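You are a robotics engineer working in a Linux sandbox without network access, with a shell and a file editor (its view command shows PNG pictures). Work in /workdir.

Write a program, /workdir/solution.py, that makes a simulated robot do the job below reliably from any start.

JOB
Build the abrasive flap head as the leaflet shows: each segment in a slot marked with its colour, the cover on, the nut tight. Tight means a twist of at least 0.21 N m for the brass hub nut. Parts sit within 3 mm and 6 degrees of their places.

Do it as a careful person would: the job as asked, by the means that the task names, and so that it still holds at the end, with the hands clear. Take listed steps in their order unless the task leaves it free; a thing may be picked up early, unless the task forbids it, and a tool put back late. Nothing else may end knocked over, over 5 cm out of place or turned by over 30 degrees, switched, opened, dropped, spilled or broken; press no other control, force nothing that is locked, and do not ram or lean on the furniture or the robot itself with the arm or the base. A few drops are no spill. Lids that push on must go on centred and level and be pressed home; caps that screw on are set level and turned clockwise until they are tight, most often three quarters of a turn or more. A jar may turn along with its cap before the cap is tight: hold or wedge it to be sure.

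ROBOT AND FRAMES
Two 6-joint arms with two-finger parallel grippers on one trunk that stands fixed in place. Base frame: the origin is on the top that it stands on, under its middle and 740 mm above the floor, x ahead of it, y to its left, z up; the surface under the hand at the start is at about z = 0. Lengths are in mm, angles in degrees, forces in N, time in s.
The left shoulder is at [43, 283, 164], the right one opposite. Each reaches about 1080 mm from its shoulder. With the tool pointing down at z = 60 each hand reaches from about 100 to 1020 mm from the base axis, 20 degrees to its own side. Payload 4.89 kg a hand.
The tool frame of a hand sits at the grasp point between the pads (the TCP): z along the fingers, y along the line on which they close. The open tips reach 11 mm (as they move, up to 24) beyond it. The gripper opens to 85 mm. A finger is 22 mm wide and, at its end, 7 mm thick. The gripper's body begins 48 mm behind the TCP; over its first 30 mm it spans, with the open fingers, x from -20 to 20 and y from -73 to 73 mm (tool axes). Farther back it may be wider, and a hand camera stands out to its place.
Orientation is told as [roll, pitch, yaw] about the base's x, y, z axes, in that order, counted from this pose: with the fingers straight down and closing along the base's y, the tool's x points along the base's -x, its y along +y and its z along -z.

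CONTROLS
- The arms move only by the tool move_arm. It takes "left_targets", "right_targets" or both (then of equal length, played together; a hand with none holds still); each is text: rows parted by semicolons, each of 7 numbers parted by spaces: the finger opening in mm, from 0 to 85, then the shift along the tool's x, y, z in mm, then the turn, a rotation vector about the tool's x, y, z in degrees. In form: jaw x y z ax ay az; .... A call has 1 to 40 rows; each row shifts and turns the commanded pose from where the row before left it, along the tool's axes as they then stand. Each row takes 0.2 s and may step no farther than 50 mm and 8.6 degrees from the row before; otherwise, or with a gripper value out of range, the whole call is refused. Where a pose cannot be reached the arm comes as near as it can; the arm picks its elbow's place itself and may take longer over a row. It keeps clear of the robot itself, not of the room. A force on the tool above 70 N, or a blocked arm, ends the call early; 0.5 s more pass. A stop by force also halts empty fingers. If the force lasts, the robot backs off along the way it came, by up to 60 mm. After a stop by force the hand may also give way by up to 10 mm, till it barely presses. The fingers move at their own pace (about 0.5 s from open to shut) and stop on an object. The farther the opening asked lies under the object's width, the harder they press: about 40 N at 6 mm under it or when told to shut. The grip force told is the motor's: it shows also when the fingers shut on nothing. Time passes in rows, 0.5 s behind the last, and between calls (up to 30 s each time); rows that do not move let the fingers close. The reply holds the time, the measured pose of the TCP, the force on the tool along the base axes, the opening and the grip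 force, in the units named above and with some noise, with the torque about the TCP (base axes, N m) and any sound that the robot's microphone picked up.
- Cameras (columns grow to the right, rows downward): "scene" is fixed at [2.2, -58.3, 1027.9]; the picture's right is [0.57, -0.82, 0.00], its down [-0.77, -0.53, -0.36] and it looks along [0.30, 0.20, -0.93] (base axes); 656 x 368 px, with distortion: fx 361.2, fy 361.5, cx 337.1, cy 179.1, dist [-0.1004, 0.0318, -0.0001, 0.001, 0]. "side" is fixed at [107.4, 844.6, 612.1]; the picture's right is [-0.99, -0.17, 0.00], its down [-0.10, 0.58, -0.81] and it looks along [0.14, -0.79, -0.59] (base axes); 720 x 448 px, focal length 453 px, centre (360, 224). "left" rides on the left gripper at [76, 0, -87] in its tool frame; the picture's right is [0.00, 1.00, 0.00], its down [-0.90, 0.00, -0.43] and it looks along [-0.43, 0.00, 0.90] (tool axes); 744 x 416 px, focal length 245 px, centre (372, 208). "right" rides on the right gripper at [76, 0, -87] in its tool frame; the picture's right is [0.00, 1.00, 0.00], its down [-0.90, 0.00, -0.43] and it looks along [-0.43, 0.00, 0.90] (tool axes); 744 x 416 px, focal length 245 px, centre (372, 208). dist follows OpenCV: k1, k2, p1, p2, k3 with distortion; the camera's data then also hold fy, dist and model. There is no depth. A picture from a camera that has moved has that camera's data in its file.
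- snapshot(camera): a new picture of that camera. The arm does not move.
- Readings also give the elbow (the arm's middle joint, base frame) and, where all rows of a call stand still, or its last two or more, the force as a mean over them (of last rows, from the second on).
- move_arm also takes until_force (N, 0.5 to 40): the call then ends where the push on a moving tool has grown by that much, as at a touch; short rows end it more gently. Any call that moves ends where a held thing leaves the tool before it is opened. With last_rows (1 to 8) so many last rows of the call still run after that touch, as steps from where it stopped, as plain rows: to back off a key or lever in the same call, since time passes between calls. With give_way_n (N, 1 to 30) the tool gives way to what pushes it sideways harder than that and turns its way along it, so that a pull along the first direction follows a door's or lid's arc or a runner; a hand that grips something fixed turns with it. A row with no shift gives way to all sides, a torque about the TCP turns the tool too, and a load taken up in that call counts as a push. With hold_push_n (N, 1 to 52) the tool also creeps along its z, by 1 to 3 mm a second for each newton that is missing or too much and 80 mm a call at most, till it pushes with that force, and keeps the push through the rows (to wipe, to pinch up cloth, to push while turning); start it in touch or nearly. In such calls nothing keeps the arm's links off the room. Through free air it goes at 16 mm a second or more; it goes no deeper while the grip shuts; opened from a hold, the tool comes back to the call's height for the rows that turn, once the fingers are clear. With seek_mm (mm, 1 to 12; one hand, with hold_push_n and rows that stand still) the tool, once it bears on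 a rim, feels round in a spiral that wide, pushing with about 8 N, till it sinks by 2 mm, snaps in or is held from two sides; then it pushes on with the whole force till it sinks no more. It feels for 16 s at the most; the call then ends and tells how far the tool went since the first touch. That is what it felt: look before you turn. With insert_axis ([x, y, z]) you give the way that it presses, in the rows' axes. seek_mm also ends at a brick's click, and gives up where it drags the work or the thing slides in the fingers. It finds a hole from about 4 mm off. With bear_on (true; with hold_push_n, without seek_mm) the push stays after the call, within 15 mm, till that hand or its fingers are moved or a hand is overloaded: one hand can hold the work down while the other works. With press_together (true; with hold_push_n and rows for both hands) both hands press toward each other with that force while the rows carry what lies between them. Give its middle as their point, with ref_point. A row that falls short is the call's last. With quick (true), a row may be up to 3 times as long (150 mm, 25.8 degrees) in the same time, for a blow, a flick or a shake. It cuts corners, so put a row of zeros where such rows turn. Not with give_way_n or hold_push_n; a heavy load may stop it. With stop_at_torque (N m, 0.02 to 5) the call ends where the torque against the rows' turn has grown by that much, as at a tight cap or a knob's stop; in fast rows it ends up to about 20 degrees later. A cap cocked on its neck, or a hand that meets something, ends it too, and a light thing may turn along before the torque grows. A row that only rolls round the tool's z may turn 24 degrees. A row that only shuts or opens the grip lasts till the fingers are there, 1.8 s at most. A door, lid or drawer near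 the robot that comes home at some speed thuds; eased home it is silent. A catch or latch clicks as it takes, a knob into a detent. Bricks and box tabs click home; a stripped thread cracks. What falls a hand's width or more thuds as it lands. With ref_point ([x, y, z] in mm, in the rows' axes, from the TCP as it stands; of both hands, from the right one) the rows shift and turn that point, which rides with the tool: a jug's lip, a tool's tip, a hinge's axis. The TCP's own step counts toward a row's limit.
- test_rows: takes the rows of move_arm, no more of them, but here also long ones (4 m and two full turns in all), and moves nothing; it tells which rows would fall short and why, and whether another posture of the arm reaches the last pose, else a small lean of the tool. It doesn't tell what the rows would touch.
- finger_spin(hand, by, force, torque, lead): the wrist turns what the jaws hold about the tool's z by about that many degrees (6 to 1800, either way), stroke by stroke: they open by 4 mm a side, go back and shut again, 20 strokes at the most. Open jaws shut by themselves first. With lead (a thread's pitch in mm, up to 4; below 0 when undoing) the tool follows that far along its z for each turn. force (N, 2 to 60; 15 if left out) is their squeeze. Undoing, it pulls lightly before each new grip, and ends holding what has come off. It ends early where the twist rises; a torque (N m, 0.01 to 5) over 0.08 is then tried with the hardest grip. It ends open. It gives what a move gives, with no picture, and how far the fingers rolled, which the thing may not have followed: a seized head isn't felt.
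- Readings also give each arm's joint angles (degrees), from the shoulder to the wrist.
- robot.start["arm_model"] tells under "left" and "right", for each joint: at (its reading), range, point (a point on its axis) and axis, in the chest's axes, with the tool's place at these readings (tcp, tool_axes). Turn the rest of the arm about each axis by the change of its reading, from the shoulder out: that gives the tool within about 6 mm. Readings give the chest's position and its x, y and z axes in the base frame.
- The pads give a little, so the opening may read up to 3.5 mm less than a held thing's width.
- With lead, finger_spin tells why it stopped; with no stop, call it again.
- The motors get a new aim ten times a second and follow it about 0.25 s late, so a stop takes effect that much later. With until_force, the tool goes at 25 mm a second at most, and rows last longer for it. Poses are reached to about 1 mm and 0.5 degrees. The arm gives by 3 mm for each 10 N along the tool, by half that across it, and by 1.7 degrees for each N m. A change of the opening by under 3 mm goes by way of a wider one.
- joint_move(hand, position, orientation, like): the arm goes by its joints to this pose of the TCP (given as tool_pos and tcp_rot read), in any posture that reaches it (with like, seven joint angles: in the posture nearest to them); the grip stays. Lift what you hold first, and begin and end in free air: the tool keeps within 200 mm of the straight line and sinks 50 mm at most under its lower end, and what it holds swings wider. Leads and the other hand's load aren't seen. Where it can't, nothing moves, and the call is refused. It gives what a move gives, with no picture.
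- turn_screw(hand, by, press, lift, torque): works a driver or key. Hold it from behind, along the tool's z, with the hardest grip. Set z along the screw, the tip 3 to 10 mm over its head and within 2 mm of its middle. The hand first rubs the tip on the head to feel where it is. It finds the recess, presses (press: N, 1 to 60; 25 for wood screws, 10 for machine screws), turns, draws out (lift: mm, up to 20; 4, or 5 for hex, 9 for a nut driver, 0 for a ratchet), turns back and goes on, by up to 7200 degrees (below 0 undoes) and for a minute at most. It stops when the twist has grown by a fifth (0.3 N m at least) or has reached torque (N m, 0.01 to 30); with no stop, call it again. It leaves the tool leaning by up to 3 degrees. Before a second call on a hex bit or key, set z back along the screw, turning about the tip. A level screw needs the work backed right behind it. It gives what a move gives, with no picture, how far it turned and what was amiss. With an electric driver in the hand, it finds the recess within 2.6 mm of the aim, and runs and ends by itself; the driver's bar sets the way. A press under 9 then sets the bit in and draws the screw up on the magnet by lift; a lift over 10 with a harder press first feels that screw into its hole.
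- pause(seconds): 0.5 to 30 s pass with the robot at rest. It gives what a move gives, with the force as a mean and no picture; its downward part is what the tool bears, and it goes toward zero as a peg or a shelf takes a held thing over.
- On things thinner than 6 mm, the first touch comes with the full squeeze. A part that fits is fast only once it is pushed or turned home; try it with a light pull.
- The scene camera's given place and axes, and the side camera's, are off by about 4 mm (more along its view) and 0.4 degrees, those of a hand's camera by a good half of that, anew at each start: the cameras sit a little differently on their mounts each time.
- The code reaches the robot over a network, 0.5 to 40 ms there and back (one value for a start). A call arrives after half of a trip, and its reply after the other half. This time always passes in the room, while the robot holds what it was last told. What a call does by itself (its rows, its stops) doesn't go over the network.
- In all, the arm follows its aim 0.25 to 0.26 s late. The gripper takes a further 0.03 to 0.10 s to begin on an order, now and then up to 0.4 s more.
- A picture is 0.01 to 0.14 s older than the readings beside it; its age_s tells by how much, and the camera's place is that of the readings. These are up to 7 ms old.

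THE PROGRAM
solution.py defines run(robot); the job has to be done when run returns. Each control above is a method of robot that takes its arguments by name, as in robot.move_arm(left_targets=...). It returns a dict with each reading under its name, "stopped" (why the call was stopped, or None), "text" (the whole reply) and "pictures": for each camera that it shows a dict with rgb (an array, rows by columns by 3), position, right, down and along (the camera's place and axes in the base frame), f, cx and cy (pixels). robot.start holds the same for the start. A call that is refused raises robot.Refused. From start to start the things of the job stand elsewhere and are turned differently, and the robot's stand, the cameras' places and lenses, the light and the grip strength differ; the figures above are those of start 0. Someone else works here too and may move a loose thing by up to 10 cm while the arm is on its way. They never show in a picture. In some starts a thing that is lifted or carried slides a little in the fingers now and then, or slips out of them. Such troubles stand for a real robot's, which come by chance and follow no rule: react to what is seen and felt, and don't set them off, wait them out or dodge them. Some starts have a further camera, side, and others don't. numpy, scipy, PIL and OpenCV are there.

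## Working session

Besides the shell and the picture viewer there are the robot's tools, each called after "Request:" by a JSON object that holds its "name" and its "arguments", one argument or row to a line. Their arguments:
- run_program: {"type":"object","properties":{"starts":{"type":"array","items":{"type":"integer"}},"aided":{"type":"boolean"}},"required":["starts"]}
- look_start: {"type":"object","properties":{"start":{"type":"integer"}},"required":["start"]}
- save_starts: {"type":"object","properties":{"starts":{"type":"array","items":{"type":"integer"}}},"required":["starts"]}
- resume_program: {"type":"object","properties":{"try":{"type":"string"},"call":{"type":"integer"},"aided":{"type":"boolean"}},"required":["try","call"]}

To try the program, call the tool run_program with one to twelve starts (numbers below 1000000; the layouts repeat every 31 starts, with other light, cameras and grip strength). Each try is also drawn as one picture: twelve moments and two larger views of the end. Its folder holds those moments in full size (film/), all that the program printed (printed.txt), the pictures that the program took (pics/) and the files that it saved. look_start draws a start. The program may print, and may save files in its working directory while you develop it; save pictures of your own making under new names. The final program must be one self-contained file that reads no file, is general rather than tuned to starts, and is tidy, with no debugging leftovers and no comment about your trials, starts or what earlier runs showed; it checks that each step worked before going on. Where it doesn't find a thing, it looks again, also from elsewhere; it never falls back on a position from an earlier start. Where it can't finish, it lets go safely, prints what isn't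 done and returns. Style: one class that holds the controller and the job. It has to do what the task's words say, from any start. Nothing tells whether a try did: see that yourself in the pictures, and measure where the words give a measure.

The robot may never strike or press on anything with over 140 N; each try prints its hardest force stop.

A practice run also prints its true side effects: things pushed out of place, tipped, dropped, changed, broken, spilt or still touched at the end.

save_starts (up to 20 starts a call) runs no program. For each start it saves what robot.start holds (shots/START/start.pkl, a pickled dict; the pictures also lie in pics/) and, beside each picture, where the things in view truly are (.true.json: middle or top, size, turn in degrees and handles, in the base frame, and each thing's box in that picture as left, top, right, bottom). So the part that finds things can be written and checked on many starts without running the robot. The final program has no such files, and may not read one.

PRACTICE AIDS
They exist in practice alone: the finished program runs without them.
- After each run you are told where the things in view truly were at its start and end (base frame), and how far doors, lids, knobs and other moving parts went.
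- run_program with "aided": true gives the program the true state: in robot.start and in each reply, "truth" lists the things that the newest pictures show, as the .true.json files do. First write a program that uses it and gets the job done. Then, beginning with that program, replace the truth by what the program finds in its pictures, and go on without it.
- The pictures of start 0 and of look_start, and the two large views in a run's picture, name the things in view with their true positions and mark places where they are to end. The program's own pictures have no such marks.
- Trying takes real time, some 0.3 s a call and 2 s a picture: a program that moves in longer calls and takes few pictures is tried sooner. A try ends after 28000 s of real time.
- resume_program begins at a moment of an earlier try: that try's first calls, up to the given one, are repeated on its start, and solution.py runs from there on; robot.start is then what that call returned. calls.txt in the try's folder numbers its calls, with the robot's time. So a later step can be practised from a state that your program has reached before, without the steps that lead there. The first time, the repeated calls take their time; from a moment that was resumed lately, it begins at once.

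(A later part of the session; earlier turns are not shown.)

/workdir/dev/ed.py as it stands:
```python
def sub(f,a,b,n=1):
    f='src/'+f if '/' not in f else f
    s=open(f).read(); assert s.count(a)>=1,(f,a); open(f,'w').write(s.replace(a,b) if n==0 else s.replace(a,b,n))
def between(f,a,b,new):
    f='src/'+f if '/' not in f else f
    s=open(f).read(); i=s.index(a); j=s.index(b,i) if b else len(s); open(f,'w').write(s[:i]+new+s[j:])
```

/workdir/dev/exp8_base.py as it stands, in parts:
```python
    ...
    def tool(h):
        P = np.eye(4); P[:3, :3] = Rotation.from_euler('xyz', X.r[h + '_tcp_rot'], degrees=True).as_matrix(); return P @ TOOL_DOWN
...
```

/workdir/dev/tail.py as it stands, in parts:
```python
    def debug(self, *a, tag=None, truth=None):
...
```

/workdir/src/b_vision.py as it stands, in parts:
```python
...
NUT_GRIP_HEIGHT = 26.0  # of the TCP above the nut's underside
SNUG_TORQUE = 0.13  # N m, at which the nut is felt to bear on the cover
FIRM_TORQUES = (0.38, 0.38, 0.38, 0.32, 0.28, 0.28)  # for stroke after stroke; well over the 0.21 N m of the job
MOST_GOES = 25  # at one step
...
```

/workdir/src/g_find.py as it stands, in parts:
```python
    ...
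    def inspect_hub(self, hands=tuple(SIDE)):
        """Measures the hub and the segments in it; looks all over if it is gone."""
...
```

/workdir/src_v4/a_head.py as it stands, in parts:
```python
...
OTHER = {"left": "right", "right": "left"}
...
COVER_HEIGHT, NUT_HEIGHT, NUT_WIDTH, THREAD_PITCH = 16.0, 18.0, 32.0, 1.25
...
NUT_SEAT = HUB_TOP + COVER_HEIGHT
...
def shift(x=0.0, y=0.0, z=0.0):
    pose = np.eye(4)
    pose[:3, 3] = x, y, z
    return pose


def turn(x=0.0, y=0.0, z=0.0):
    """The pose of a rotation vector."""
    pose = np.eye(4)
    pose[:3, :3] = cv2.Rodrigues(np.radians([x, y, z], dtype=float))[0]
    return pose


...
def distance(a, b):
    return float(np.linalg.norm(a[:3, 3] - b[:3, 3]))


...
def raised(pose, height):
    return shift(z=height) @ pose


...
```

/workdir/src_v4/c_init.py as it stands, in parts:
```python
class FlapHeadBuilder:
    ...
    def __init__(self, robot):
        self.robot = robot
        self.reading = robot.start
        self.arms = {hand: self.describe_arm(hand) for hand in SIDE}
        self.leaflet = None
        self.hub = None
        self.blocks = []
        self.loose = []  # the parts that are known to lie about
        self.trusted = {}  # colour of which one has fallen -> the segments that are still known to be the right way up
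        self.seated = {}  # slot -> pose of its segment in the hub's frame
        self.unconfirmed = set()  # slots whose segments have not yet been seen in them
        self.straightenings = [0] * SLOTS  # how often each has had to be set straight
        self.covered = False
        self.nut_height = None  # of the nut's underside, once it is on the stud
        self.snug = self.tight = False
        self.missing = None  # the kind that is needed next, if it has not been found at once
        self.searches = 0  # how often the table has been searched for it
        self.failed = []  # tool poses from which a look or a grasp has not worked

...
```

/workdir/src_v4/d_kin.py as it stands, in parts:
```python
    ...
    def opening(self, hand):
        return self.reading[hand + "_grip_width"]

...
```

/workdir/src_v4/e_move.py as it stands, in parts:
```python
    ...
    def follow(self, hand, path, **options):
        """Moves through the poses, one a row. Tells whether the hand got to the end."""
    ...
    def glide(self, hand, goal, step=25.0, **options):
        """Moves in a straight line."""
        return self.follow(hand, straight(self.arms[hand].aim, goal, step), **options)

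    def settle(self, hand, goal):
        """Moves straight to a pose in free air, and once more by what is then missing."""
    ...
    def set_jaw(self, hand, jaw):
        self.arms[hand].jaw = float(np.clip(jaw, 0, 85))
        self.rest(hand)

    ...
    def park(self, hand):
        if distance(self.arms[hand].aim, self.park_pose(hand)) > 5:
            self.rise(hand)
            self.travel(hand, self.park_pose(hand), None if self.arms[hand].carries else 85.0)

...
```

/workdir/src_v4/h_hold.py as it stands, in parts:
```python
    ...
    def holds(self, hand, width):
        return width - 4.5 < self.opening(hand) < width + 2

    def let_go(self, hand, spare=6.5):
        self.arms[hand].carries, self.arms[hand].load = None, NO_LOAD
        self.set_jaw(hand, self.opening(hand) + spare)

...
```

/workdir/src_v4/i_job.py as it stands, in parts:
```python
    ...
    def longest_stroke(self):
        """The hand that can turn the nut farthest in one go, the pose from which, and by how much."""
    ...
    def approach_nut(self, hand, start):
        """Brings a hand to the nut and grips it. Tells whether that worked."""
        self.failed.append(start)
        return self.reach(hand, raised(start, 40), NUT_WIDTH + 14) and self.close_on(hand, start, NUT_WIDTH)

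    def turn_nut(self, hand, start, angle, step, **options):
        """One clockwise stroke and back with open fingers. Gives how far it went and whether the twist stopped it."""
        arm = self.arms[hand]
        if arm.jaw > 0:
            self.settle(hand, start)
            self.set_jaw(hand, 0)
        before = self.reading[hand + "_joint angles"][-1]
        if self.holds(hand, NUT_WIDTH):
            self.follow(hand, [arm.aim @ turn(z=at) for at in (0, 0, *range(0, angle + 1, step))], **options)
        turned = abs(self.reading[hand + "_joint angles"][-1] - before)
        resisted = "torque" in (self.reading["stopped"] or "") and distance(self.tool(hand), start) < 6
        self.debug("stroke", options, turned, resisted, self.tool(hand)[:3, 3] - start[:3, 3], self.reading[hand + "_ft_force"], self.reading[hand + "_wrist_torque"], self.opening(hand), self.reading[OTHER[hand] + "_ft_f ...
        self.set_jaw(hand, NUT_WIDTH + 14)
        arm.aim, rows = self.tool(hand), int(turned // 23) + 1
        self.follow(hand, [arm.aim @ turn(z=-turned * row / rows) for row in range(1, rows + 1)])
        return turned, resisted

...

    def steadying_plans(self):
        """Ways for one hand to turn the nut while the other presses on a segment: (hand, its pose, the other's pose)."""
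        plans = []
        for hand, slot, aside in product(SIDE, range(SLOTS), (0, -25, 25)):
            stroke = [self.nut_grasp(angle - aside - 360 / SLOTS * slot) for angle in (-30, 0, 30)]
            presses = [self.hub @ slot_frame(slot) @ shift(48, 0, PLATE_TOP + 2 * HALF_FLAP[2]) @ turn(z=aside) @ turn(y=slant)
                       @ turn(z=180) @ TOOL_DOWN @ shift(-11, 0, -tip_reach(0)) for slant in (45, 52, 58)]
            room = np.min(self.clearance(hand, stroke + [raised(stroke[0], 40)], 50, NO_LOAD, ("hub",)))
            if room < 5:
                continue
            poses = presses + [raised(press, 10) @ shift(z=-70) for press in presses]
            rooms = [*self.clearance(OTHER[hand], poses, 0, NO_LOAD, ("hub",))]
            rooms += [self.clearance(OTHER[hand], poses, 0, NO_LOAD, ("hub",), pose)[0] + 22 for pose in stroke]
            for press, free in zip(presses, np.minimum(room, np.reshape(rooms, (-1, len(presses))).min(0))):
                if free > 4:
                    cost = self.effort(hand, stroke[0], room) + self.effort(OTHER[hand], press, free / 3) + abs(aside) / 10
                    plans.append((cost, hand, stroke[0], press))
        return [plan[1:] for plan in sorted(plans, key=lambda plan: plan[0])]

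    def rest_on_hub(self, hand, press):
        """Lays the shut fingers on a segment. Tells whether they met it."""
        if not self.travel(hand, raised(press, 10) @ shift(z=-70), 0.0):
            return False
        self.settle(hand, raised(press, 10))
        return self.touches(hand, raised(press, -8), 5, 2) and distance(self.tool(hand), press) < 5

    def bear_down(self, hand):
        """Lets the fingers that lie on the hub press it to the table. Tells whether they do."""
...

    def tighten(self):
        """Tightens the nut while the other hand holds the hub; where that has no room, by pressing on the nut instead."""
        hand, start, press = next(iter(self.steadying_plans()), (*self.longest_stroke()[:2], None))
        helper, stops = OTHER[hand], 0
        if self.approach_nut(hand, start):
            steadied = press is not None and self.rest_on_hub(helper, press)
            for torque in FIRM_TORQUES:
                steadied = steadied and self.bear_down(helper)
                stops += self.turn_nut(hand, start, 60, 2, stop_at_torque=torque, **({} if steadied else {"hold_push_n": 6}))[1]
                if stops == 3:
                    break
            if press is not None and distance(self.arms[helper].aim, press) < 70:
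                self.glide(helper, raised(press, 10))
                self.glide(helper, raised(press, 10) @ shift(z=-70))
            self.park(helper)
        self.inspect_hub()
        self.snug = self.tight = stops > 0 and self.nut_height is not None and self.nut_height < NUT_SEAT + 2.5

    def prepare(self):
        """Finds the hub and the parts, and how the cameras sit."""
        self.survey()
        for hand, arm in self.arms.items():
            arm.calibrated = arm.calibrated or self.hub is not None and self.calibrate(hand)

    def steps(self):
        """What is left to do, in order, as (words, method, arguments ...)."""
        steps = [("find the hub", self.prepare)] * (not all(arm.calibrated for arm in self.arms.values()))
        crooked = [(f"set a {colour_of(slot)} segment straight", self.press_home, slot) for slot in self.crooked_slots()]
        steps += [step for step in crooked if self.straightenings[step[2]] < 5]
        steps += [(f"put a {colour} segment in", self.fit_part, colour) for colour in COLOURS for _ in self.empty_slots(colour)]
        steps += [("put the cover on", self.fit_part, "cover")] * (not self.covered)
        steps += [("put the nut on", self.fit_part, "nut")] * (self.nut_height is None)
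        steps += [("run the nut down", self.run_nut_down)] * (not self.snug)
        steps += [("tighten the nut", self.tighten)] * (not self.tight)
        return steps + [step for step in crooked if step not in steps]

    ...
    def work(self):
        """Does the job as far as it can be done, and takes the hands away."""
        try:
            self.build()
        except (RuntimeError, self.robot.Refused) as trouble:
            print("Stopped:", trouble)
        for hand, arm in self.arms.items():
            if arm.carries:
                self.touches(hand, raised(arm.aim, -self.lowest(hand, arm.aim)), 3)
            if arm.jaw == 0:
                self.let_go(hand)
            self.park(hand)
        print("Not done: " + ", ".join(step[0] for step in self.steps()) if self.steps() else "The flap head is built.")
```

```bash
cd /workdir && cp -r src src_v5 && cat dev/ed.py && python3 - <<'EOF'
exec(open('dev/ed.py').read())
between('i_job', '    def turn_nut(self', '    def steadying_plans(self', '''    def grip_nut(self, hand, start):
        """Shuts the fingers on the nut from this pose, unless they hold it already. Tells whether they do."""
        if self.arms[hand].jaw > 0:
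            self.settle(hand, start)
            self.set_jaw(hand, 0)
        return self.holds(hand, NUT_WIDTH)

    def spin_nut(self, hand, start, angle):
        """One quick clockwise stroke and back with open fingers. Gives how far it went and whether the nut resisted."""
        arm = self.arms[hand]
        gripped = self.grip_nut(hand, start)
        before = self.reading[hand + "_joint angles"][-1]
        if gripped:
            stroke = [arm.aim @ turn(z=at) for at in (0, 0, *range(0, angle + 1, 8))]
            self.follow(hand, stroke, hold_push_n=5, stop_at_torque=SNUG_TWIST)
        turned = abs(self.reading[hand + "_joint angles"][-1] - before)
        resisted = "torque" in (self.reading["stopped"] or "") and distance(self.tool(hand), start) < 6
        self.debug("stroke", turned, resisted, self.tool(hand)[:3, 3] - start[:3, 3], self.reading[hand + "_ft_force"], self.opening(hand))
        self.set_jaw(hand, NUT_WIDTH + 14)
        arm.aim, rows = self.tool(hand), int(turned // 23) + 1
        self.follow(hand, [arm.aim @ turn(z=-turned * row / rows) for row in range(1, rows + 1)])
        return turned, resisted

    def run_nut_down(self):
        """Turns the nut, stroke by stroke, till it bears on the cover."""
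        hand, start, stroke = self.longest_stroke()
        way, gone = self.nut_height - NUT_SEAT, 0.0
        if stroke >= 40 and self.approach_nut(hand, start):
            while gone < way + 1.5:
                turned, resisted = self.spin_nut(hand, raised(start, -min(gone, way)), stroke)
                gone += THREAD_PITCH * turned / 360
                if turned < 30 or resisted and gone > way - 1.5:
                    break
        self.inspect_hub()
        self.snug = gone > 0 and self.nut_is_down()

    def nut_is_down(self):
        return self.nut_height is not None and self.nut_height < NUT_SEAT + 2.5

''')
between('i_job', '    def tighten(self', '    def prepare(self', '''    def wring(self, hand, start, **options):
        """One slow clockwise stroke, step by step, till the twist is firm. Gives the greatest twist that was felt."""
        arm, readings, greatest = self.arms[hand], [0.0, 0.0], 0.0
        for _ in range(30):
            moved = self.follow(hand, [arm.aim @ turn(z=1), arm.aim @ turn(z=2)], **options)
            if not moved or not self.holds(hand, NUT_WIDTH) or distance(self.tool(hand), start) > 8:
                break
            readings.append(self.reading[hand + "_wrist_torque"][2])
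            greatest = max(greatest, np.mean(readings[-3:]))
            if greatest >= FIRM_TWIST:
                break
        self.debug("wring", options, greatest, self.reading[hand + "_gripper_force"], [int(100 * r) for r in readings[2:]], self.reading[OTHER[hand] + "_ft_force"][2])
        return greatest

    def tighten(self):
        """Tightens the nut while the other hand holds the hub. Where that has no room, presses on the nut instead."""
        hand, start, press = next(iter(self.steadying_plans()), None) or (*self.longest_stroke()[:2], None)
        helper, twist = OTHER[hand], 0.0
        if self.approach_nut(hand, start):
            steadied = press is not None and self.rest_on_hub(helper, press)
            for push, enough in ((4, FIRM_TWIST), (6, SURE_TWIST), (9, SURE_TWIST), (12, SURE_TWIST)):
                if not self.grip_nut(hand, start):
                    break
                steadied = steadied and self.bear_down(helper)
                twist = max(twist, self.wring(hand, start) if steadied else self.wring(hand, start, hold_push_n=push))
                self.set_jaw(hand, NUT_WIDTH + 14)
                self.arms[hand].aim = self.tool(hand)
                if twist >= enough:
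                    break
            self.let_go(hand)
            if press is not None and distance(self.arms[helper].aim, press) < 70:
                self.glide(helper, raised(press, 10))
                self.glide(helper, raised(press, 10) @ shift(z=-70))
            self.park(helper)
        self.inspect_hub()
        self.snug = twist >= SURE_TWIST and self.nut_is_down()
        self.twist = twist if self.snug else 0.0

''')
sub('i_job', '(not self.tight)', '(self.twist < SURE_TWIST)')
sub('c_init', 'self.snug = self.tight = False', 'self.snug = False\n        self.twist = 0.0  # with which the nut has been tightened')
sub('b_vision', '''SNUG_TORQUE = 0.13  # N m, at which the nut is felt to bear on the cover
FIRM_TORQUES = (0.38, 0.38, 0.38, 0.32, 0.28, 0.28)  # for stroke after stroke; well over the 0.21 N m of the job''', '''SNUG_TWIST = 0.13  # N m: the nut is felt to bear on the cover
SURE_TWIST = 0.26  # N m: the 0.21 of the job, and a margin for the sensor's noise
FIRM_TWIST = 0.33  # N m: the nut is turned no farther''')
EOF
grep -n "self.tight\b\|def let_go" -A0 src/*.py; cat src/h_hold.py
```

```text
def sub(f,a,b,n=1):
    f='src/'+f if '/' not in f else f
    s=open(f).read(); assert s.count(a)>=1,(f,a); open(f,'w').write(s.replace(a,b) if n==0 else s.replace(a,b,n))
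def between(f,a,b,new):
    f='src/'+f if '/' not in f else f
    s=open(f).read(); i=s.index(a); j=s.index(b,i) if b else len(s); open(f,'w').write(s[:i]+new+s[j:])
src/c_init.py:19:        self.snug = self.tight = False
--
src/h_hold.py:97:    def let_go(self, hand, spare=6.5):
--
src/i_job.py:242:        self.snug = self.tight = stops > 0 and self.nut_height is not None and self.nut_height < NUT_SEAT + 2.5
--
src/i_job.py:259:        steps += [("tighten the nut", self.tighten)] * (not self.tight)
    # ------------------------------------------------------------------ taking and putting

    @staticmethod
    def grasps(part, by_faces):
        """The ways to take a part. by_faces allows only those by which a segment can be put into a slot."""
        ground = shift()
        if part.kind in COLOURS:
            ways, floor, lifts = [(shift(), 12.4, 0)], 1.5, (0, 7)
            if not by_faces:
                ways += [(shift(-9.2, y, z) @ turn(z=90), 50.0, abs(3 * y + z)) for y, z in ((0, 0), (0, -12), (0, 12), (-9, 0), (9, 0))]
                ways += [(shift(x, y) @ turn(x=90), 39.0, abs(3 * y + x)) for x, y in ((0, 0), (-18, 0), (10, 0), (0, -9), (0, 9))]
        else:
            overturned = tilt(part.pose[:3, 2]) > (70 if part.kind == "cover" else 115)
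            middle, width, floor = (OVERTURNED_GRIPS if overturned else ROUND_GRIPS)[part.kind]
            ways, lifts = [(turn(z=yaw) @ shift(z=middle), width, 0) for yaw in range(0, 180, 15)], (0,)
            ground = ground if overturned else part.pose
        for (frame, width, aside), lean, facing, lift in product(ways, range(0, 360, 15), (0, 180), lifts):
            pose = part.pose @ frame @ turn(y=lean) @ shift(z=tip_reach(width) - 8) @ turn(z=facing) @ TOOL_DOWN
            slant = tilt(-pose[:3, 2])
            if slant < 62:
                local, tips = relative(ground, pose), box((11, width / 2 + 12, 0), z=tip_reach(width))
                upward = unit(local[2, :3] * (1, 0, 1))
                lift = max(lift, (floor - place(local, tips)[:, 2].min()) / (local[2, :3] @ upward))
                pose = pose @ shift(*lift * upward)
                if lift < np.abs(upward) @ (11, 0, 8) - 0.5 and place(pose, tips)[:, 2].min() > 0.5:
                    cost = slant / 4 + (slant / 20) ** 2 + lift / 3 + aside
                    cost += facing / 20 if part.kind in COLOURS and by_faces else 8 * max(0, -pose[2, 0])
                    grip = relative(pose, part.pose if part.kind in COLOURS else part.pose @ turn(z=heading(frame)))
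                    yield Record(pose=pose, grip=grip, width=width, cost=cost)

    def best_target(self, hand, grip, width, targets, without=(), spare=2.0):
        """The easiest of the targets, each a cost and a pose, for a part with this pose in the hand; or None."""
        tips = box((11, width / 2 + 7, 0), z=tip_reach(width))
        tools = [(pose @ np.linalg.inv(grip), cost, pose) for cost, pose in targets]
        tools = [entry for entry in tools if tilt(-entry[0][:3, 2]) < 62 and place(entry[0], tips)[:, 2].min() > 2 * spare - 3.5]
        if not tools:
            return None
        poses = [raised(tool, height) for tool, *_ in tools for height in (0, 45, 90)]
        rooms = np.min(self.clearance(hand, poses, width + 14, NO_LOAD, without), axis=0).reshape(-1, 3).min(1)
        return min(((cost + self.effort(hand, tool, room) + (tilt(-tool[:3, 2]) / 15) ** 2, pose)
                    for (tool, cost, pose), room in zip(tools, rooms) if room > spare), key=lambda option: option[0], default=None)

    def plan(self, part, targets, by_faces=False, slant=62):
        """The best hand and grasp to take a part to one of the targets, or None."""
        grasps = [grasp for grasp in self.grasps(part, by_faces) if tilt(-relative(part.pose, grasp.pose)[:3, 2]) < slant or not by_faces]
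        options = []
        for hand, width, spare in product(SIDE, {grasp.width for grasp in grasps}, (18, 8)):
            group = [grasp for grasp in grasps if grasp.width == width]
            poses = [grasp.pose @ shift(z=back / grasp.pose[2, 2]) for grasp in group for back in (0, 12, 25, 45, 70, 95)]
            rooms = np.min(self.clearance(hand, poses, width + spare, NO_LOAD, (part,)), axis=0).reshape(len(group), -1).min(1)
            options += [Record(hand=hand, pose=grasp.pose, grip=grasp.grip, width=width, jaw=width + spare,
                               cost=grasp.cost + self.effort(hand, grasp.pose, room) + 40 / spare)
                        for grasp, room in zip(group, rooms) if room > 0.5]
        best, least = None, np.inf
        for option in sorted(options, key=lambda option: option.cost):
            if option.cost + min((cost for cost, *_ in targets), default=0) + 8 > least:
                break
            target = self.best_target(option.hand, option.grip, option.width, targets, (part,))
            if target and option.cost + target[0] < least:
                best, least = option, option.cost + target[0]
        return best

    def free_places(self, kind, way_up_known=True, without=()):
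        """Targets on the open table for a part: upright where that is possible, else lying or about to tip upright."""
        spots = np.array(list(product(range(220, 440, 15), range(-400, 401, 15), [10])), float)
        room = np.min([function(spots, *shape) for function, *shape in self.solids(without)], axis=0)
        costs = 400 / np.clip(room - 30, 1, 80) + np.linalg.norm(spots - (340, 0, 0), axis=1) / 100
        targets = []
        for _ in range(3 if kind in COLOURS else 6):
            spot = spots[costs.argmin()]
            targets += [(costs.min(), shift(*spot[:2]) @ turn(z=yaw)) for yaw in range(0, 360, 30)]
            costs[np.linalg.norm(spots - spot, axis=1) < 120] = np.inf
        if kind not in COLOURS:
            leaning = [(70 + lean, resting(kind, turn(y=lean))) for lean in (60, 75, 180)]
            return targets + [(cost + extra, pose @ lean @ turn(z=spin)) for (cost, pose), (extra, lean), spin in product(targets, leaning, (0, 180))]
        righting = [pose @ turn(x=45) @ shift(z=30) @ turn(z=90) @ TOOL_DOWN for _, pose in targets]
        rooms = np.max([np.min(self.clearance(hand, righting, 68, NO_LOAD, without), axis=0) for hand in SIDE], axis=0)
        lying = [(cost + 60 + 40 * (room < 8), pose @ shift(z=HALF_FLAP[1]) @ turn(x=90) @ turn(z=flip))
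                 for (cost, pose), room in zip(targets, rooms) for flip in (0, 180)]
        return lying + [(cost + (0 if way_up_known else 170), raised(pose, HALF_FLAP[2])) for cost, pose in targets]

    def hub_places(self, kind, without=()):
        """The targets for a part on the hub."""
        if kind in COLOURS:
            places = [(0, self.hub @ seat(slot)) for slot in self.empty_slots(kind)]
            return [target for target in places
                    if all(function(place(target[1], FLAP), *shape).min() > 1 for function, *shape in self.solids(("hub", *without)))]
        height = HUB_TOP if kind == "cover" else NUT_SEAT
        return [(0, self.hub @ turn(z=yaw) @ shift(z=height)) for yaw in range(0, 360, 15)]

    def empty_slots(self, colour):
        return [slot for slot in range(SLOTS) if colour_of(slot) == colour and slot not in self.seated]

    def holds(self, hand, width):
        return width - 4.5 < self.opening(hand) < width + 2

    def let_go(self, hand, spare=6.5):
        self.arms[hand].carries, self.arms[hand].load = None, NO_LOAD
        self.set_jaw(hand, self.opening(hand) + spare)

    def close_on(self, hand, goal, width):
        """Feels its way forward to a grasp and shuts the fingers. Backs off and tells so unless they hold the width."""
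        jaw = self.arms[hand].jaw
        self.settle(hand, goal @ shift(z=-36))
        if self.touches(hand, goal, 4) or self.tool(hand)[2, 3] < goal[2, 3] - 0.7:
            self.debug("touched", relative(goal, self.tool(hand))[:3, 3])
            self.glide(hand, self.arms[hand].aim @ shift(z=-1.5))
        if distance(self.tool(hand), goal) < 4.5:
            self.set_jaw(hand, 0)
            self.debug("closed", self.opening(hand), self.reading[hand + "_gripper_force"], self.reading[hand + "_ft_force"], relative(goal, self.tool(hand))[:3, 3])
            if self.holds(hand, width):
                return True
            self.set_jaw(hand, jaw)
        self.glide(hand, goal @ shift(z=-45))
        return False

    def pick(self, part, grasp):
        """Takes a part and lifts it. Gives what the hand holds and how, or None if it has not got it."""
        hand, grip = grasp.hand, grasp.grip
        back = max(45.0, (TRAVEL_HEIGHT - self.lowest(hand, grasp.pose, 20)) / -grasp.pose[2, 2])
        self.failed.append(grasp.pose)
        self.debug("pick", hand, part.kind, grasp.width, grasp.jaw, grasp.cost, grasp.pose[:3, 3], "slant", tilt(-grasp.pose[:3, 2]), grip[:3, 0])
        if not self.reach(hand, grasp.pose @ shift(z=-back), grasp.jaw) or self.touches(hand, grasp.pose @ shift(z=-42), 4):
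            return None
        self.rest(hand, 1)
        view = self.look(hand)
        tumbled = part.kind not in COLOURS and abs(part.pose[2, 2]) < 0.98
        looks = (TUMBLED_LOOKS if tumbled else LOOKS)[part.kind]
        pose, share = fit([masked(view, view.fingers)], part.pose, looks, sliding(part.pose) / 8, WIDE)
        self.debug("pre", share, relative(part.pose, pose)[:3, 3])
        if share < (0.3 if tumbled else 0.5) or distance(pose, part.pose) > 4:
            return None
        goal = pose @ np.linalg.inv(grip) if part.kind in COLOURS else shift(*(pose - part.pose)[:3, 3]) @ grasp.pose
        if not self.close_on(hand, goal, grasp.width):
            return None
        grip = shift(*relative(self.tool(hand), goal)[:3, 3] * (1, 0, 1)) @ turn(y=turn_between(self.tool(hand), goal)[1]) @ grip
        spheres = LOAD_SPHERES[part.kind]
        self.arms[hand].carries = part.kind
        self.arms[hand].load = np.column_stack([place(grip, spheres[:, :3]), spheres[:, 3]])
        self.loose = [other for other in self.loose if other is not part]
        self.glide(hand, raised(self.arms[hand].aim, 15), 5)
        self.glide(hand, self.arms[hand].aim @ shift(z=15 - back), 15)
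        return Record(hand=hand, kind=part.kind, width=grasp.width, grip=grip, origin=grasp.pose @ grasp.grip)

    def has_slid(self, held, view):
        """Whether a view shows the held part's outline clearly lower in the fingers than where it was gripped."""
        half = self.opening(held.hand) / 2
        fingers = paint(view, [place(view.tool @ shift(y=side * (half + 11)), box((12, 12, 45), z=-20)) for side in (-1, 1)])

        def sharpness(depth):
            pose, total = raised(view.tool @ held.grip, -depth), 0.0
            for layer, body in LOOKS[held.kind]:
                points, normals, weights = outline(view, [place(pose, body)], layer not in COLOURS)
                pixels = project(view, points)
                inside, outside = (sample(view.layers[layer], pixels + side * normals) for side in (-1.5, 1.5))
                weights = weights * (sample(fingers, pixels) == 0) * normals[:, 1] ** 2
                total += weights @ np.tanh((inside - outside) / 10) / (weights.sum() + 1)
            return total

        self.debug("grip", max(map(sharpness, np.arange(3, 20, 0.5))), max(map(sharpness, np.arange(-2, 3, 0.5))), tag=("grip", dict(vars(held))))
        return max(map(sharpness, np.arange(3, 20, 0.5))) > max(map(sharpness, np.arange(-2, 3, 0.5))) + 0.2

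    def put_down(self, held, way_up_known=True):
        """Sets the held part on the open table."""
        hand = held.hand
        for _ in range(3):
            targets = self.free_places(held.kind, way_up_known) + [(300, held.origin)]
            target = self.best_target(hand, held.grip, held.width, targets, spare=0)
            if target is None:
                break
            goal = target[1] @ np.linalg.inv(held.grip)
            self.failed.append(goal)
            self.debug("put down", target[0], target[1][:3, 3], tilt(target[1][:3, 2]))
            if self.reach(hand, raised(goal, 30)):
                self.touches(hand, raised(goal, -6), 3, 2)
                self.debug("down", self.tool(hand)[2, 3] - goal[2, 3])
                self.let_go(hand, 14)
                self.rise(hand)
                self.loose.append(Record(kind=held.kind, pose=target[1], measured=False, sight=1))
                if way_up_known and held.kind in self.trusted:
                    self.trusted[held.kind].append(self.loose[-1])
                return
        raise RuntimeError("there is no room to set a part down")

    def bring_over_hub(self, held):
        """Takes the held part over its place on the hub. Gives that place, as measured from there.

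        Gives None if the place cannot be seen or reached, or if the part has slid in the fingers.
        """
        hand = held.hand
        for _ in range(4):
            target = self.best_target(hand, held.grip, held.width, self.hub_places(held.kind), spare=0)
            if target is None:
                return None
            before, place_on_hub = self.hub, relative(self.hub, target[1])
            hover = raised(self.aloft(hand, target[1] @ np.linalg.inv(held.grip)), 8)
            if held.kind not in COLOURS:
                hover = hover @ shift(-55, 0, -15)
            for height in (0, 200):
                if not self.reach(hand, raised(hover, height)):
                    return None
                view = self.look(hand)
                if self.track_hub(view):
                    break
            else:
                return None
            if height == 0 and distance(before, self.hub) < 5 and abs(heading(relative(before, self.hub))) < 5:
                return None if self.has_slid(held, view) else self.hub @ place_on_hub
        return None

    def lower(self, held, place_on_hub, rim, enough):
        """Lowers the held part onto its place, feeling round for the way in. Tells whether it went in.

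        Off the way in, it stops at the height of the rim above its place; it is in once it is lower than enough.
        """
        hand, goal = held.hand, place_on_hub @ np.linalg.inv(held.grip)
        self.settle(hand, self.aloft(hand, goal))
        if self.touches(hand, raised(goal, rim + 4), 4):
            self.glide(hand, raised(self.arms[hand].aim, 3))
        clear = self.arms[hand].aim[2, 3] - goal[2, 3]
        self.settle(hand, raised(goal, clear))
        offsets, best, lowest = list(1.2 * np.array(list(product(range(-3, 4), range(-2, 3), [0])))), np.zeros(3), np.inf
        for _ in range(13):
            offset = offsets.pop(np.argmin(np.linalg.norm((offsets - 0.9 * best) * (1, 1.3, 1), axis=1)))
            aim = shift(*place(turn(z=heading(goal)), offset)) @ goal
            if offset.any():
                self.glide(hand, raised(aim, clear))
            if not self.touches(hand, raised(aim, rim - 6), 5, 1.5):
                self.touches(hand, raised(aim, -8), 8, 3)
            height = self.tool(hand)[2, 3] - goal[2, 3]
            self.debug("lower", offset, height, self.reading[hand + "_ft_force"], (self.tool(hand) - goal)[:2, 3])
            if height < enough:
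                return True
            if height < lowest - 0.4:
                best, lowest = offset, height
            self.glide(hand, raised(aim, clear), 8)
        return FalseTraceback (most recent call last):
  File "<stdin>", line 2, in <module>
  File "<string>", line 6, in between
FileNotFoundError: [Errno 2] No such file or directory: 'src/i_job'
```

```bash
cd /workdir && python3 - <<'EOF'
exec(open('dev/ed.py').read())
between('i_job.py', '    def turn_nut(self', '    def steadying_plans(self', '''    def grip_nut(self, hand, start):
        """Shuts the fingers on the nut from this pose, unless they hold it already. Tells whether they do."""
        if self.arms[hand].jaw > 0:
            self.settle(hand, start)
            self.set_jaw(hand, 0)
        return self.holds(hand, NUT_WIDTH)

    def release_nut(self, hand):
        self.set_jaw(hand, NUT_WIDTH + 14)
        self.arms[hand].aim = self.tool(hand)

    def nut_is_down(self):
        return self.nut_height is not None and self.nut_height < NUT_SEAT + 2.5

    def spin_nut(self, hand, start, angle):
        """One quick clockwise stroke and back with open fingers. Gives how far it went and whether the nut resisted."""
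        arm = self.arms[hand]
        gripped = self.grip_nut(hand, start)
        before = self.reading[hand + "_joint angles"][-1]
        if gripped:
            stroke = [arm.aim @ turn(z=at) for at in (0, 0, *range(0, angle + 1, 8))]
            self.follow(hand, stroke, hold_push_n=5, stop_at_torque=SNUG_TWIST)
        turned = abs(self.reading[hand + "_joint angles"][-1] - before)
        resisted = "torque" in (self.reading["stopped"] or "") and distance(self.tool(hand), start) < 6
        self.debug("stroke", turned, resisted, self.tool(hand)[:3, 3] - start[:3, 3], self.reading[hand + "_ft_force"], self.opening(hand))
        self.release_nut(hand)
        rows = int(turned // 23) + 1
        self.follow(hand, [arm.aim @ turn(z=-turned * row / rows) for row in range(1, rows + 1)])
        return turned, resisted

    def run_nut_down(self):
        """Turns the nut, stroke by stroke, till it bears on the cover."""
        hand, start, stroke = self.longest_stroke()
        way, gone = self.nut_height - NUT_SEAT, 0.0
        if stroke >= 40 and self.approach_nut(hand, start):
            while gone < way + 1.5:
                turned, resisted = self.spin_nut(hand, raised(start, -min(gone, way)), stroke)
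                gone += THREAD_PITCH * turned / 360
                if turned < 30 or resisted and gone > way - 1.5:
                    break
        self.inspect_hub()
        self.snug = gone > 0 and self.nut_is_down()

''')
between('i_job.py', '    def tighten(self', '    def prepare(self', '''    def wring(self, hand, start, **options):
        """One slow clockwise stroke, step by step, till the twist is firm. Gives the greatest twist that was felt."""
        arm, readings, greatest = self.arms[hand], [0.0, 0.0], 0.0
        for _ in range(30):
            moved = self.follow(hand, [arm.aim @ turn(z=1), arm.aim @ turn(z=2)], **options)
            if not moved or not self.holds(hand, NUT_WIDTH) or distance(self.tool(hand), start) > 8:
                break
            readings.append(self.reading[hand + "_wrist_torque"][2])
            greatest = max(greatest, np.mean(readings[-3:]))
            if greatest >= FIRM_TWIST:
                break
        self.debug("wring", options, greatest, self.reading[hand + "_gripper_force"], [int(100 * r) for r in readings[2:]], self.reading[OTHER[hand] + "_ft_force"][2])
        return greatest

    def tighten(self):
        """Tightens the nut while the other hand holds the hub. Where that has no room, presses on the nut instead."""
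        hand, start, press = next(iter(self.steadying_plans()), None) or (*self.longest_stroke()[:2], None)
        helper, twist = OTHER[hand], 0.0
        if self.approach_nut(hand, start):
            steadied = press is not None and self.rest_on_hub(helper, press)
            for push, enough in ((4, FIRM_TWIST), (6, SURE_TWIST), (9, SURE_TWIST), (12, SURE_TWIST)):
                if self.grip_nut(hand, start):
                    steadied = steadied and self.bear_down(helper)
                    options = {} if steadied else {"hold_push_n": push}
                    twist = max(twist, self.wring(hand, start, **options))
                self.release_nut(hand)
                if twist >= enough:
                    break
            if press is not None and distance(self.arms[helper].aim, press) < 70:
                self.glide(helper, raised(press, 10))
                self.glide(helper, raised(press, 10) @ shift(z=-70))
            self.park(helper)
        self.inspect_hub()
        self.snug = twist >= SURE_TWIST and self.nut_is_down()
        self.twist = twist if self.snug else 0.0

''')
sub('i_job.py', '(not self.tight)', '(self.twist < SURE_TWIST)')
sub('i_job.py', '''        print("Not done: " + ", ".join(step[0] for step in self.steps()) if self.steps() else "The flap head is built.")''', '''        if self.steps():
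            print("Not done: " + ", ".join(step[0] for step in self.steps()))
        else:
            print(f"The flap head is built. The nut took a twist of {self.twist:.2f} N m.")''')
sub('i_job.py', 'greatest = max(greatest, np.mean(readings[-3:]))', 'greatest = max(greatest, sum(readings[-3:]) / 3)')
sub('c_init.py', 'self.snug = self.tight = False', 'self.snug = False\n        self.twist = 0.0  # with which the nut has been tightened')
sub('b_vision.py', '''SNUG_TORQUE = 0.13  # N m, at which the nut is felt to bear on the cover
FIRM_TORQUES = (0.38, 0.38, 0.38, 0.32, 0.28, 0.28)  # for stroke after stroke; well over the 0.21 N m of the job''', '''SNUG_TWIST = 0.13  # N m: the nut is felt to bear on the cover
SURE_TWIST = 0.26  # N m: the 0.21 of the job, and a margin for the sensor's noise
FIRM_TWIST = 0.33  # N m: the nut is turned no farther''')
EOF
./build.sh dev/tail.py; cat src/f_see.py src/g_find.py
```

```text
    # ------------------------------------------------------------------ seeing

    def look(self, hand):
        """Takes a picture with a hand's camera and prepares it as a view."""
        arm, tool = self.arms[hand], self.tool(hand)
        picture = self.robot.snapshot(camera=hand)["pictures"][hand]
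        rgb = np.float32(picture["rgb"])
        view = Record(tool=tool, camera=tool @ arm.mount, focal=picture["f"], size=rgb.shape[:2],
                      centre=np.array([picture["cx"], picture["cy"]]) - 0.5)
        spheres = np.vstack([self.gripper_spheres(self.opening(hand))[:-2], arm.load])
        gripper = [place(tool, box(radius + 1) + centre) for *centre, radius in spheres]
        ball = np.vstack([cylinder(1, -0.42, 0.42, count=8), cylinder(0.42, -1, 1, count=8)])
        links = [np.vstack([a + (radius + 10) * ball, b + (radius + 10) * ball]) for a, b, radius in self.mast_capsules()
                 + self.robot_capsules(hand, tool)[:6] + self.robot_capsules(OTHER[hand], self.tool(OTHER[hand]))]
        view.fingers = cv2.rectangle(paint(view, gripper), (0, 0), (view.size[1] - 1, view.size[0] - 1), 1, 7)
        bodies = [np.maximum(link, (-np.inf, -np.inf, 0)) for link in links] + [place(MAST_PLATE[0], box(MAST_PLATE[1]))]
        view.hidden = paint(view, bodies + self.leaflet_bodies(), view.fingers.copy())
        if arm.gains is None:
            table = project(view, list(product(range(150, 450, 10), range(-500, 500, 10), [0])))
            columns, rows = np.int32(table[unhidden(view, table)]).T
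            arm.gains = 60 / np.median(cv2.blur(rgb, (3, 3))[rows, columns], axis=0)
        develop(view, rgb * arm.gains)
        return view

    def leaflet_bodies(self):
        if self.leaflet is None:
            return []
        board = place(turn(y=LEAFLET_LEAN), box((3, LEAFLET_WIDTH / 2 + 4, LEAFLET_HEIGHT / 2), z=LEAFLET_HEIGHT / 2))
        return [place(self.leaflet, np.vstack([board, board * (1.4, 1, 0)]))]

    def find_leaflet(self, views):
        lean, half = turn(y=LEAFLET_LEAN), LEAFLET_WIDTH / 2
        pattern = [("light", place(lean, (0, y, 16)), (-7, y, 0)) for y in np.linspace(15 - half, half - 15, 12)]
        pattern += [("light", place(lean, (0, side * (half - 7), z)), place(lean, (0, side * (half + 7), z)))
                    for side in (-1, 1) for z in (16, 60, 120)]
        pose, score = search(views, pattern, range(-42, 43, 2), 5)
        if score > 0.45:
            board = place(lean, box((0.5, half, LEAFLET_HEIGHT / 2), z=LEAFLET_HEIGHT / 2))
            self.leaflet = fit(views, pose, [("light", board)], ON_TABLE)[0]
            for view in views:
                paint(view, self.leaflet_bodies(), view.hidden)

    def hub_looks(self):
        """The hub with what it holds."""
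        looks = [("light", cylinder(54.7, PLATE_TOP, PLATE_TOP, count=72))]
        for slot in range(SLOTS):
            if slot in self.seated:
                looks.append((colour_of(slot), place(self.seated[slot], FLAP_TOP)))
            else:
                looks.append((colour_of(slot), place(slot_frame(slot), box((10, 4, 0), 43, PLATE_TOP))))
            if not self.covered:
                looks.append(("dark", place(slot_frame(slot), cylinder(3.65, HUB_TOP, HUB_TOP, SLOT_RADIUS, 10))))
        return looks

    def spot_hub(self, view):
        """Seeks the ring of colours all over a view. Gives a rough pose of the hub and how well it matches."""
        pattern = []
        for slot in range(SLOTS):
            radii, height = ((47, 63), HUB_TOP) if slot in self.seated else ((39, 48), PLATE_TOP)
            pattern += [(colour_of(slot), *place(slot_frame(slot), [(radius, 0, height), (radius, side * 13, height)]))
                        for radius, side in zip(radii, (-1, 1))]
        return search([view], pattern, range(0, 360 if self.seated else 120, 5), 3)

    def hub_bodies(self):
        if self.hub is None:
            return []
        bodies = [cylinder(57, 0, PLATE_TOP), cylinder(33, 0, HUB_TOP + 5), cylinder(18, 0, STUD_TOP + 12 if self.covered else HUB_TOP)]
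        return [place(self.hub, body) for body in bodies + [place(seat(slot), box(HALF_FLAP + 3)) for slot in self.seated]]

    def colour_on_hub(self, view, colour):
        """A mask of where a view shows the hub's marks and segments of one colour."""
        bodies = [place(slot_frame(slot), box((11, 5, 0), 43, PLATE_TOP)) for slot in self.empty_slots(colour)]
        bodies += [place(pose, box(HALF_FLAP + 1)) for slot, pose in self.seated.items() if colour_of(slot) == colour]
        return paint(view, [place(self.hub, body) for body in bodies])

    def find_blocks(self, views):
        """Notes the wooden blocks, which the fingers have to keep clear of."""
        size = np.int32((TABLE[1] - TABLE[0]) / 2)
        votes = sum(overhead(view, view.masks["wood"] - np.float32(0.45), TABLE[0], size, 2, 12, 0) for view in views)
        wood = cv2.morphologyEx(np.uint8(votes > 0), cv2.MORPH_CLOSE, np.ones((5, 5), np.uint8))
        wood = cv2.morphologyEx(wood, cv2.MORPH_OPEN, np.ones((5, 5), np.uint8))
        self.blocks = []
        for contour in cv2.findContours(wood.T.copy(), cv2.RETR_EXTERNAL, cv2.CHAIN_APPROX_SIMPLE)[0]:
            middle, sides, angle = cv2.minAreaRect(np.float32(contour[:, 0] * 2 + TABLE[0]))
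            if min(sides) > 45:
                pose = shift(*middle) @ turn(z=angle + 90 * np.argmax(sides))
                fits = [(*fit(views, pose, self.block_looks(length), ON_TABLE), length) for length in max(sides) + np.arange(-14, 5, 2)]
                good = [option for option in fits if option[1] > max(share for _, share, _ in fits) - 0.03]
                self.blocks.append(Record(pose=good[len(good) // 2][0], length=good[len(good) // 2][2]))

    @staticmethod
    def block_looks(length):
        return [("wood", box((length / 2, 35, 0), z=12))]

    def note(self, view, kept=None):
        """Brings the list of loose parts up to date where a view shows the table well.

        Parts of the kind that is to be kept stay on the list even if this view does not show them.
        """
        clutter = paint(view, self.hub_bodies())
        blind = view.hidden | clutter

        def sight(spot):
            """0 where the spot cannot be seen, else the more, the closer and the steeper the view."""
            around = project(view, np.append(spot[:2], 18) + np.vstack([ring(22, 0, 8), ring(0, 0, 1)]))
            ray = view.camera[:3, 3] - spot
            return 0 if sample(blind, around, 1.0).any() else 1000 * unit(ray)[2] ** 3 / np.linalg.norm(ray)

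        def same(part, kind, spot):
            if part.measured and kind in COLOURS:
                spot = back_project(view, project(view, spot), max(18, part.pose[2, 3]))
            return is_same(part, kind, spot)

        seen = [(kind, spot) for kind in COLOURS for spot in patches(view, kind, clutter)]
        seen += [(kind, spot) for kind in ROUND_GRIPS for spot in round_spots(masked(view, blind), kind, 0.88)]
        if self.missing in ROUND_GRIPS:
            explained = paint(view, [place(block.pose, box((block.length / 2 + 4, 39, 10), z=10)) for block in self.blocks], blind.copy())
            seen += [(self.missing, spot) for spot in round_spots(masked(view, explained), self.missing, 0.45)]
            seen += [("nut", spot) for spot in patches(view, "nut", explained) if self.missing == "nut"]
        self.loose = [part for part in self.loose if sight(part.pose[:3, 3]) < min(part.sight, 2)
                      or (part.measured if any(same(part, *thing) for thing in seen) else part.kind == kept)]
        for kind, spot in seen:
            if not any(same(part, kind, spot) for part in self.loose) and unit(view.camera[:3, 3] - spot)[2] > 0.6:
                self.loose.append(Record(kind=kind, pose=shift(*spot[:2]), measured=False, sight=max(sight(spot), 0.1)))

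    # ------------------------------------------------------------------ going to look

    def survey(self):
        """Looks the table over from high up, from further places each time."""
        for hand in SIDE:
            self.park(hand)
        views = [self.look(hand) for hand in SIDE]
        if self.leaflet is None:
            self.find_leaflet(views)
        further = [[], [(300, 540)], [(330, 40)], [(400, 400), (240, 200)]][self.searches % 4]
        for hand, (x, y) in product(SIDE, further + [(200, 110)]):
            if self.reach(hand, shift(x, -y * SIDE[hand], 380) @ turn(y=20) @ TOOL_DOWN):
                views.append(self.look(hand))
        if self.leaflet is None:
            self.find_leaflet(views)
        pose, score = max(map(self.spot_hub, views), key=lambda found: found[1])
        if score > 0.65 and (self.hub is None or distance(pose, self.hub) > 12):
            self.hub = pose
        self.find_blocks(views)
        self.loose = []
        for view in views:
            self.note(view, self.missing)
        self.searches += 1

    def track_hub(self, view):
        """Measures the hub in a close view, wherever in the view it is now. Tells whether that worked."""
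        pose, share = fit([view], self.hub, self.hub_looks(), ON_TABLE)
        if share < 0.6:
            anew = fit([view], self.spot_hub(view)[0], self.hub_looks(), ON_TABLE, WIDE)
            if anew[1] > share + 0.05:
                pose, share = anew
        self.debug("hub", round(share, 2), relative(self.hub, pose)[:2, 3], heading(relative(self.hub, pose)))
        if share > 0.28:
            self.hub = shift(*pose[:2, 3]) @ turn(z=heading(pose))
        return share > 0.28

    def calibrate(self, hand):
        """Finds how the camera sits on a hand, from views of the hub with the hand turned different ways."""
        views, hub = [], None
        for yaw, x, y, z in ((-70, 35, 70, 125), (-10, -90, -40, 125), (45, 30, -70, 155), (100, -90, 50, 155), (155, 35, 0, 125)):
            options = [shift(*self.hub[:2, 3], z + higher) @ turn(z=yaw * SIDE[hand] + aside) @ shift(x * near, y * near) @ TOOL_DOWN
                       for higher in (0, 90) for near in (1, 0.4, -0.4) for aside in (0, 25, -25)]
            free = np.flatnonzero(np.min(self.clearance(hand, options, 85), axis=0) > 8)
            if len(free) and self.reach(hand, options[free[0]], 85.0):
                view = self.look(hand)
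                pose, score = self.spot_hub(view)
                if score > 0.6:
                    views = views + [view] if hub is None or distance(pose, hub) < 12 else [view]
                    self.hub = hub = pose
        if len(views) < 3:
            return False
        pose, share = fit(views, hub, self.hub_looks(), ON_TABLE, WIDE + (1.5,), camera_freedom=(3, 3, 3, 0.4, 0.4, 0.4))
        agreed = all(distance(pose, fit([view], pose, self.hub_looks(), ON_TABLE, WIDE)[0]) < 0.7 for view in views)
        self.debug("calibrate", hand, len(views), share, agreed)
        if share > 0.6 and agreed:
            self.hub, self.arms[hand].mount = pose, relative(views[0].tool, views[0].camera)
        return share > 0.6 and agreed

    def effort(self, hand, pose, room):
        """What speaks against using a hand in a pose with so much room round it."""
        again = sum(distance(pose, other) < 25 and np.linalg.norm(turn_between(pose, other)) < 25 for other in self.failed)
        idle = distance(self.arms[hand].aim, self.park_pose(hand)) < 5
        return 40 / (room + 2) + 30 * again + 2 * idle + np.linalg.norm(pose[:3, 3] - self.arms[hand].base) / 100

    def views_of(self, spot, thing, hands=tuple(SIDE)):
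        """Two close views of a spot, taken side by side; none if no hand gets there."""
        leans = list(product(range(0, 360, 30), (0, 18, -18, 36)))
        ignored = [thing, *self.seated] + [part for part in self.loose if np.hypot(*(part.pose[:2, 3] - spot[:2])) < 45]
        options = []
        for hand, height in product(hands, (100, 170, 260)):
            pairs, rooms = [], []
            for side in (-1, 1):
                offset = shift(20, side * (35 + height / 4), height) @ TOOL_DOWN
                sight_line = np.linspace(self.arms[hand].mount[:3, 3], np.linalg.inv(offset)[:3, 3], 12)[2:-1]
                pairs.append([shift(*spot) @ turn(z=yaw) @ turn(y=lean) @ offset for yaw, lean in leans])
                rooms += self.clearance(hand, pairs[-1], 85, np.insert(sight_line, 3, 4, axis=1), ignored)
            for pair, room, (yaw, lean) in zip(zip(*pairs), np.min(rooms, axis=0), leans):
                if room > 4:
                    swing = np.linalg.norm(turn_between(self.arms[hand].aim, pair[0]))
                    options.append((self.effort(hand, pair[0], room / 3) + height / 12 + abs(lean) / 9 + swing / 90, hand, pair))
        for _, hand, pair in sorted(options, key=lambda option: option[0])[:3]:
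            self.failed.append(pair[0])
            views = [self.look(hand) for pose in pair if self.reach(hand, pose, 85.0)]
            if len(views) == 2:
                return views
        return []

    def measure(self, part, views):
        """Finds the exact pose of a part in two views. Tells whether that worked."""
        solids = self.solids((part,)) + self.feet()
        if part.kind in COLOURS:
            spots = [min(patches(view, part.kind, self.colour_on_hub(view, part.kind)), default=part.pose[:3, 3],
                         key=lambda spot: np.linalg.norm(spot - part.pose[:3, 3])) for view in views]
            others = [np.maximum.reduce([view.masks[colour] for colour in COLOURS if colour != part.kind]) for view in views]
            others = [cv2.dilate(cv2.erode(mask, None), None, iterations=3) for mask in others]
            views = [masked(view, view.hidden | mask) for view, mask in zip(views, others)]
            pose, quality = find_segment(views, part.kind, spots, solids)
        else:
            pose, quality = find_round_part(views, part.kind, part.pose[:3, 3], solids)
        part.measured = quality > 0.78 and np.hypot(*(pose - part.pose)[:2, 3]) < 35
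        self.debug("measure", part.kind, round(quality, 2), part.measured, pose[:3, 3], round(heading(pose)), round(tilt(pose[:3, 2])))
        if part.measured:
            part.pose = pose
            self.loose = [other for other in self.loose if other is part or not is_same(other, part.kind, pose[:3, 3])]
        return part.measured

    def locate(self, kind):
        """Seeks a loose part of this kind, and measures it and what is near it. None if this look finds none."""
        if not any(part.kind == kind for part in self.loose):
            self.missing = kind
            self.survey()
            self.inspect_hub()

        def remoteness(part):
            return (min(distance(part.pose, arm.aim) for arm in self.arms.values())
                    + 300 * sum(np.hypot(*(part.pose - pose)[:2, 3]) < 110 for pose in self.failed))

        guess = min((part for part in self.loose if part.kind == kind), key=remoteness, default=None)
        return guess and self.examine(guess)

    def examine(self, guess):
        """Measures the parts round one that has been glimpsed. Gives the nearest of its kind, or None."""
        views = self.views_of(np.maximum(guess.pose[:3, 3], (-np.inf, -np.inf, 18)), "hub" if distance(guess.pose, self.hub) < 70 else guess)
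        for view, kept in zip(views, (None, guess.kind)):
            self.note(view, kept)
        near = sorted(self.loose, key=lambda part: distance(part.pose, guess.pose)) if views else []
        near = [part for part in near if distance(part.pose, guess.pose) < 110
                and any(part is other for other in self.loose) and self.measure(part, views)]
        for block in self.blocks if near else ():
            if box_distance(guess.pose[:3, 3], block.pose, (block.length / 2, 35, 20)) < 90:
                block.pose = fit(views, block.pose, self.block_looks(block.length), ON_TABLE / 5, WIDE)[0]
        return next((part for part in near if part.kind == guess.kind), None)

    def is_upright(self, part):
        """Whether a part is known to stand the right way up. A segment that has fallen may stand on its head."""
        trusted = any(is_same(other, part.kind, part.pose[:3, 3]) for other in self.trusted.get(part.kind, [part]))
        return trusted and tilt(part.pose[:3, 2]) < (50 if part.kind in COLOURS else 10)

    def read_way_up(self, part):
        """Looks closely at the bead of a lying segment and turns its pose to match. Tells whether that is now known."""
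        above = part.pose @ turn(x=-90 * np.sign(part.pose[2, 1])) @ shift(BEAD_X)
        evidence = 0.0
        for facing, lean, eye in ((0, -25, (-20, 80)), (180, -10, (-8, 108)), (0, -10, (-19, 108)), (0, -35, (-30, 68)),
                                  (180, -20, (-28, 88)), (0, 0, (-5, 125)), (180, 0, (0, 125))):
            for hand in sorted(SIDE, key=lambda hand: distance(self.arms[hand].aim, part.pose)):
                pose = above @ turn(z=facing) @ shift(eye[0] - facing / 12, 0, eye[1]) @ turn(y=lean) @ TOOL_DOWN
                pose = pose @ shift(*-self.arms[hand].mount[:3, 3])
                room = np.min(self.clearance(hand, [raised(pose, height) for height in (0, 30, 60, 90)], 85))
                if room > 3 and self.lowest(hand, pose, 85) > 3 and self.reach(hand, pose, 85.0):
                    view = self.look(hand)
                    seen, share = fit([view], part.pose, LOOKS[part.kind], (2, 1, 2, 1, 2, 1), WIDE)
                    evidence += chamfer_evidence(view, seen) * (share > 0.7)
                    self.debug("chamfer", facing, lean, share, evidence)
                    break
            if abs(evidence) > 2.2:
                break
        if evidence < 0:
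            part.pose = part.pose @ turn(x=180)
        return abs(evidence) > 1.0

    def inspect_hub(self, hands=tuple(SIDE)):
        """Measures the hub and the segments in it; looks all over if it is gone."""
        for _ in range(4):
            views = self.views_of((*self.hub[:2, 3], 55), "hub", hands)
            if views and self.track_hub(views[0]):
                before = self.hub
                if self.track_hub(views[1]) and distance(before, self.hub) < 1.5:
                    self.hub = fit(views, self.hub, self.hub_looks(), ON_TABLE)[0]
                    self.failed.pop()
                    self.read_slots(views)
                    self.read_stud(views)
                    self.read_strays(views)
                    return
            else:
                self.survey()
        raise RuntimeError("the hub cannot be seen")

    def read_slots(self, views):
        """Notes how the segments sit in those slots that the views show."""
        for slot in range(SLOTS):
            colour, home = colour_of(slot), self.hub @ seat(slot)
            if not all(unhidden(view, project(view, place(home, box((8, 4, 0), z=HALF_FLAP[2])))).all() for view in views):
                continue
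            pose = max((raised(home, height) for height in range(0, 36, 5)), key=lambda option: overlap(views, colour, option))
            pose, share = fit(views, pose, [(colour, FLAP_TOP)], (2, 3, 5, 0.5, 0.5, 5), WIDE)
            self.debug("slot", slot, round(share, 2), round(overlap(views, colour, pose), 2), relative(home, pose)[:3, 3], turn_between(home, pose)[2])
            if share > 0.5 and overlap(views, colour, pose) > 0.6:
                self.seated[slot] = relative(self.hub, pose)
                self.unconfirmed.discard(slot)
            elif overlap(views, colour, home) < 0.4 and slot in (*self.unconfirmed, *self.crooked_slots()):
                self.seated.pop(slot, None)

    def read_stud(self, views):
        """Notes how high the nut sits on the stud, or else whether the cover is on and hides the beads."""
        if self.covered:
            trials = [fit(views, raised(self.hub, NUT_SEAT + above), LOOKS["nut"], (1, 1, 5, 1, 1, 1)) for above in (0, 4, 8)]
            pose, share = max(trials, key=lambda trial: trial[1])
            self.debug("nut", share, relative(self.hub, pose)[:3, 3], tilt(pose[:3, 2]))
            self.nut_height = pose[2, 3] if share > 0.55 else None
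        if self.nut_height is None and len(self.seated) == SLOTS:
            home, circle = raised(self.hub, HUB_TOP), place(self.hub, ring(SLOT_RADIUS, HUB_TOP, 2 * SLOTS))
            shades = np.array([sample(view.layers["ratio"], project(view, circle)) for view in views])
            beads_show = np.percentile(shades[:, 1::2] - shades[:, ::2], 75) > 16
            self.covered = not beads_show and distance(fit(views, home, LOOKS["cover"], FREE)[0], home) < 4
            self.debug("cover", beads_show, self.covered)

    def read_strays(self, views):
        """Notes parts that have fallen onto the hub or against it."""
        kinds = [colour for colour in COLOURS if self.empty_slots(colour)] + ["nut"] * (self.covered and self.nut_height is None)
        spots = [(kind, spot) for kind in kinds for spot in patches(views[0], kind, self.colour_on_hub(views[0], kind))]
        if len(self.seated) == SLOTS and not self.covered:
            around = place(self.hub, np.vstack([ring(radius, HUB_TOP, 90) for radius in range(34, 70, 3)]))
            scores = sum(contrast(view, "ratio", [TUMBLED_LOOKS["cover"][0][1]], around) for view in views)
            spots += [("cover", around[scores.argmax()])] * bool(scores.max() > 1.05)
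        for kind, spot in spots:
            part = Record(kind=kind, pose=shift(*spot), sight=1)
            if np.hypot(*(part.pose - self.hub)[:2, 3]) < 100 and self.measure(part, views):
                self.debug("stray", kind)
                self.loose.append(part)
```

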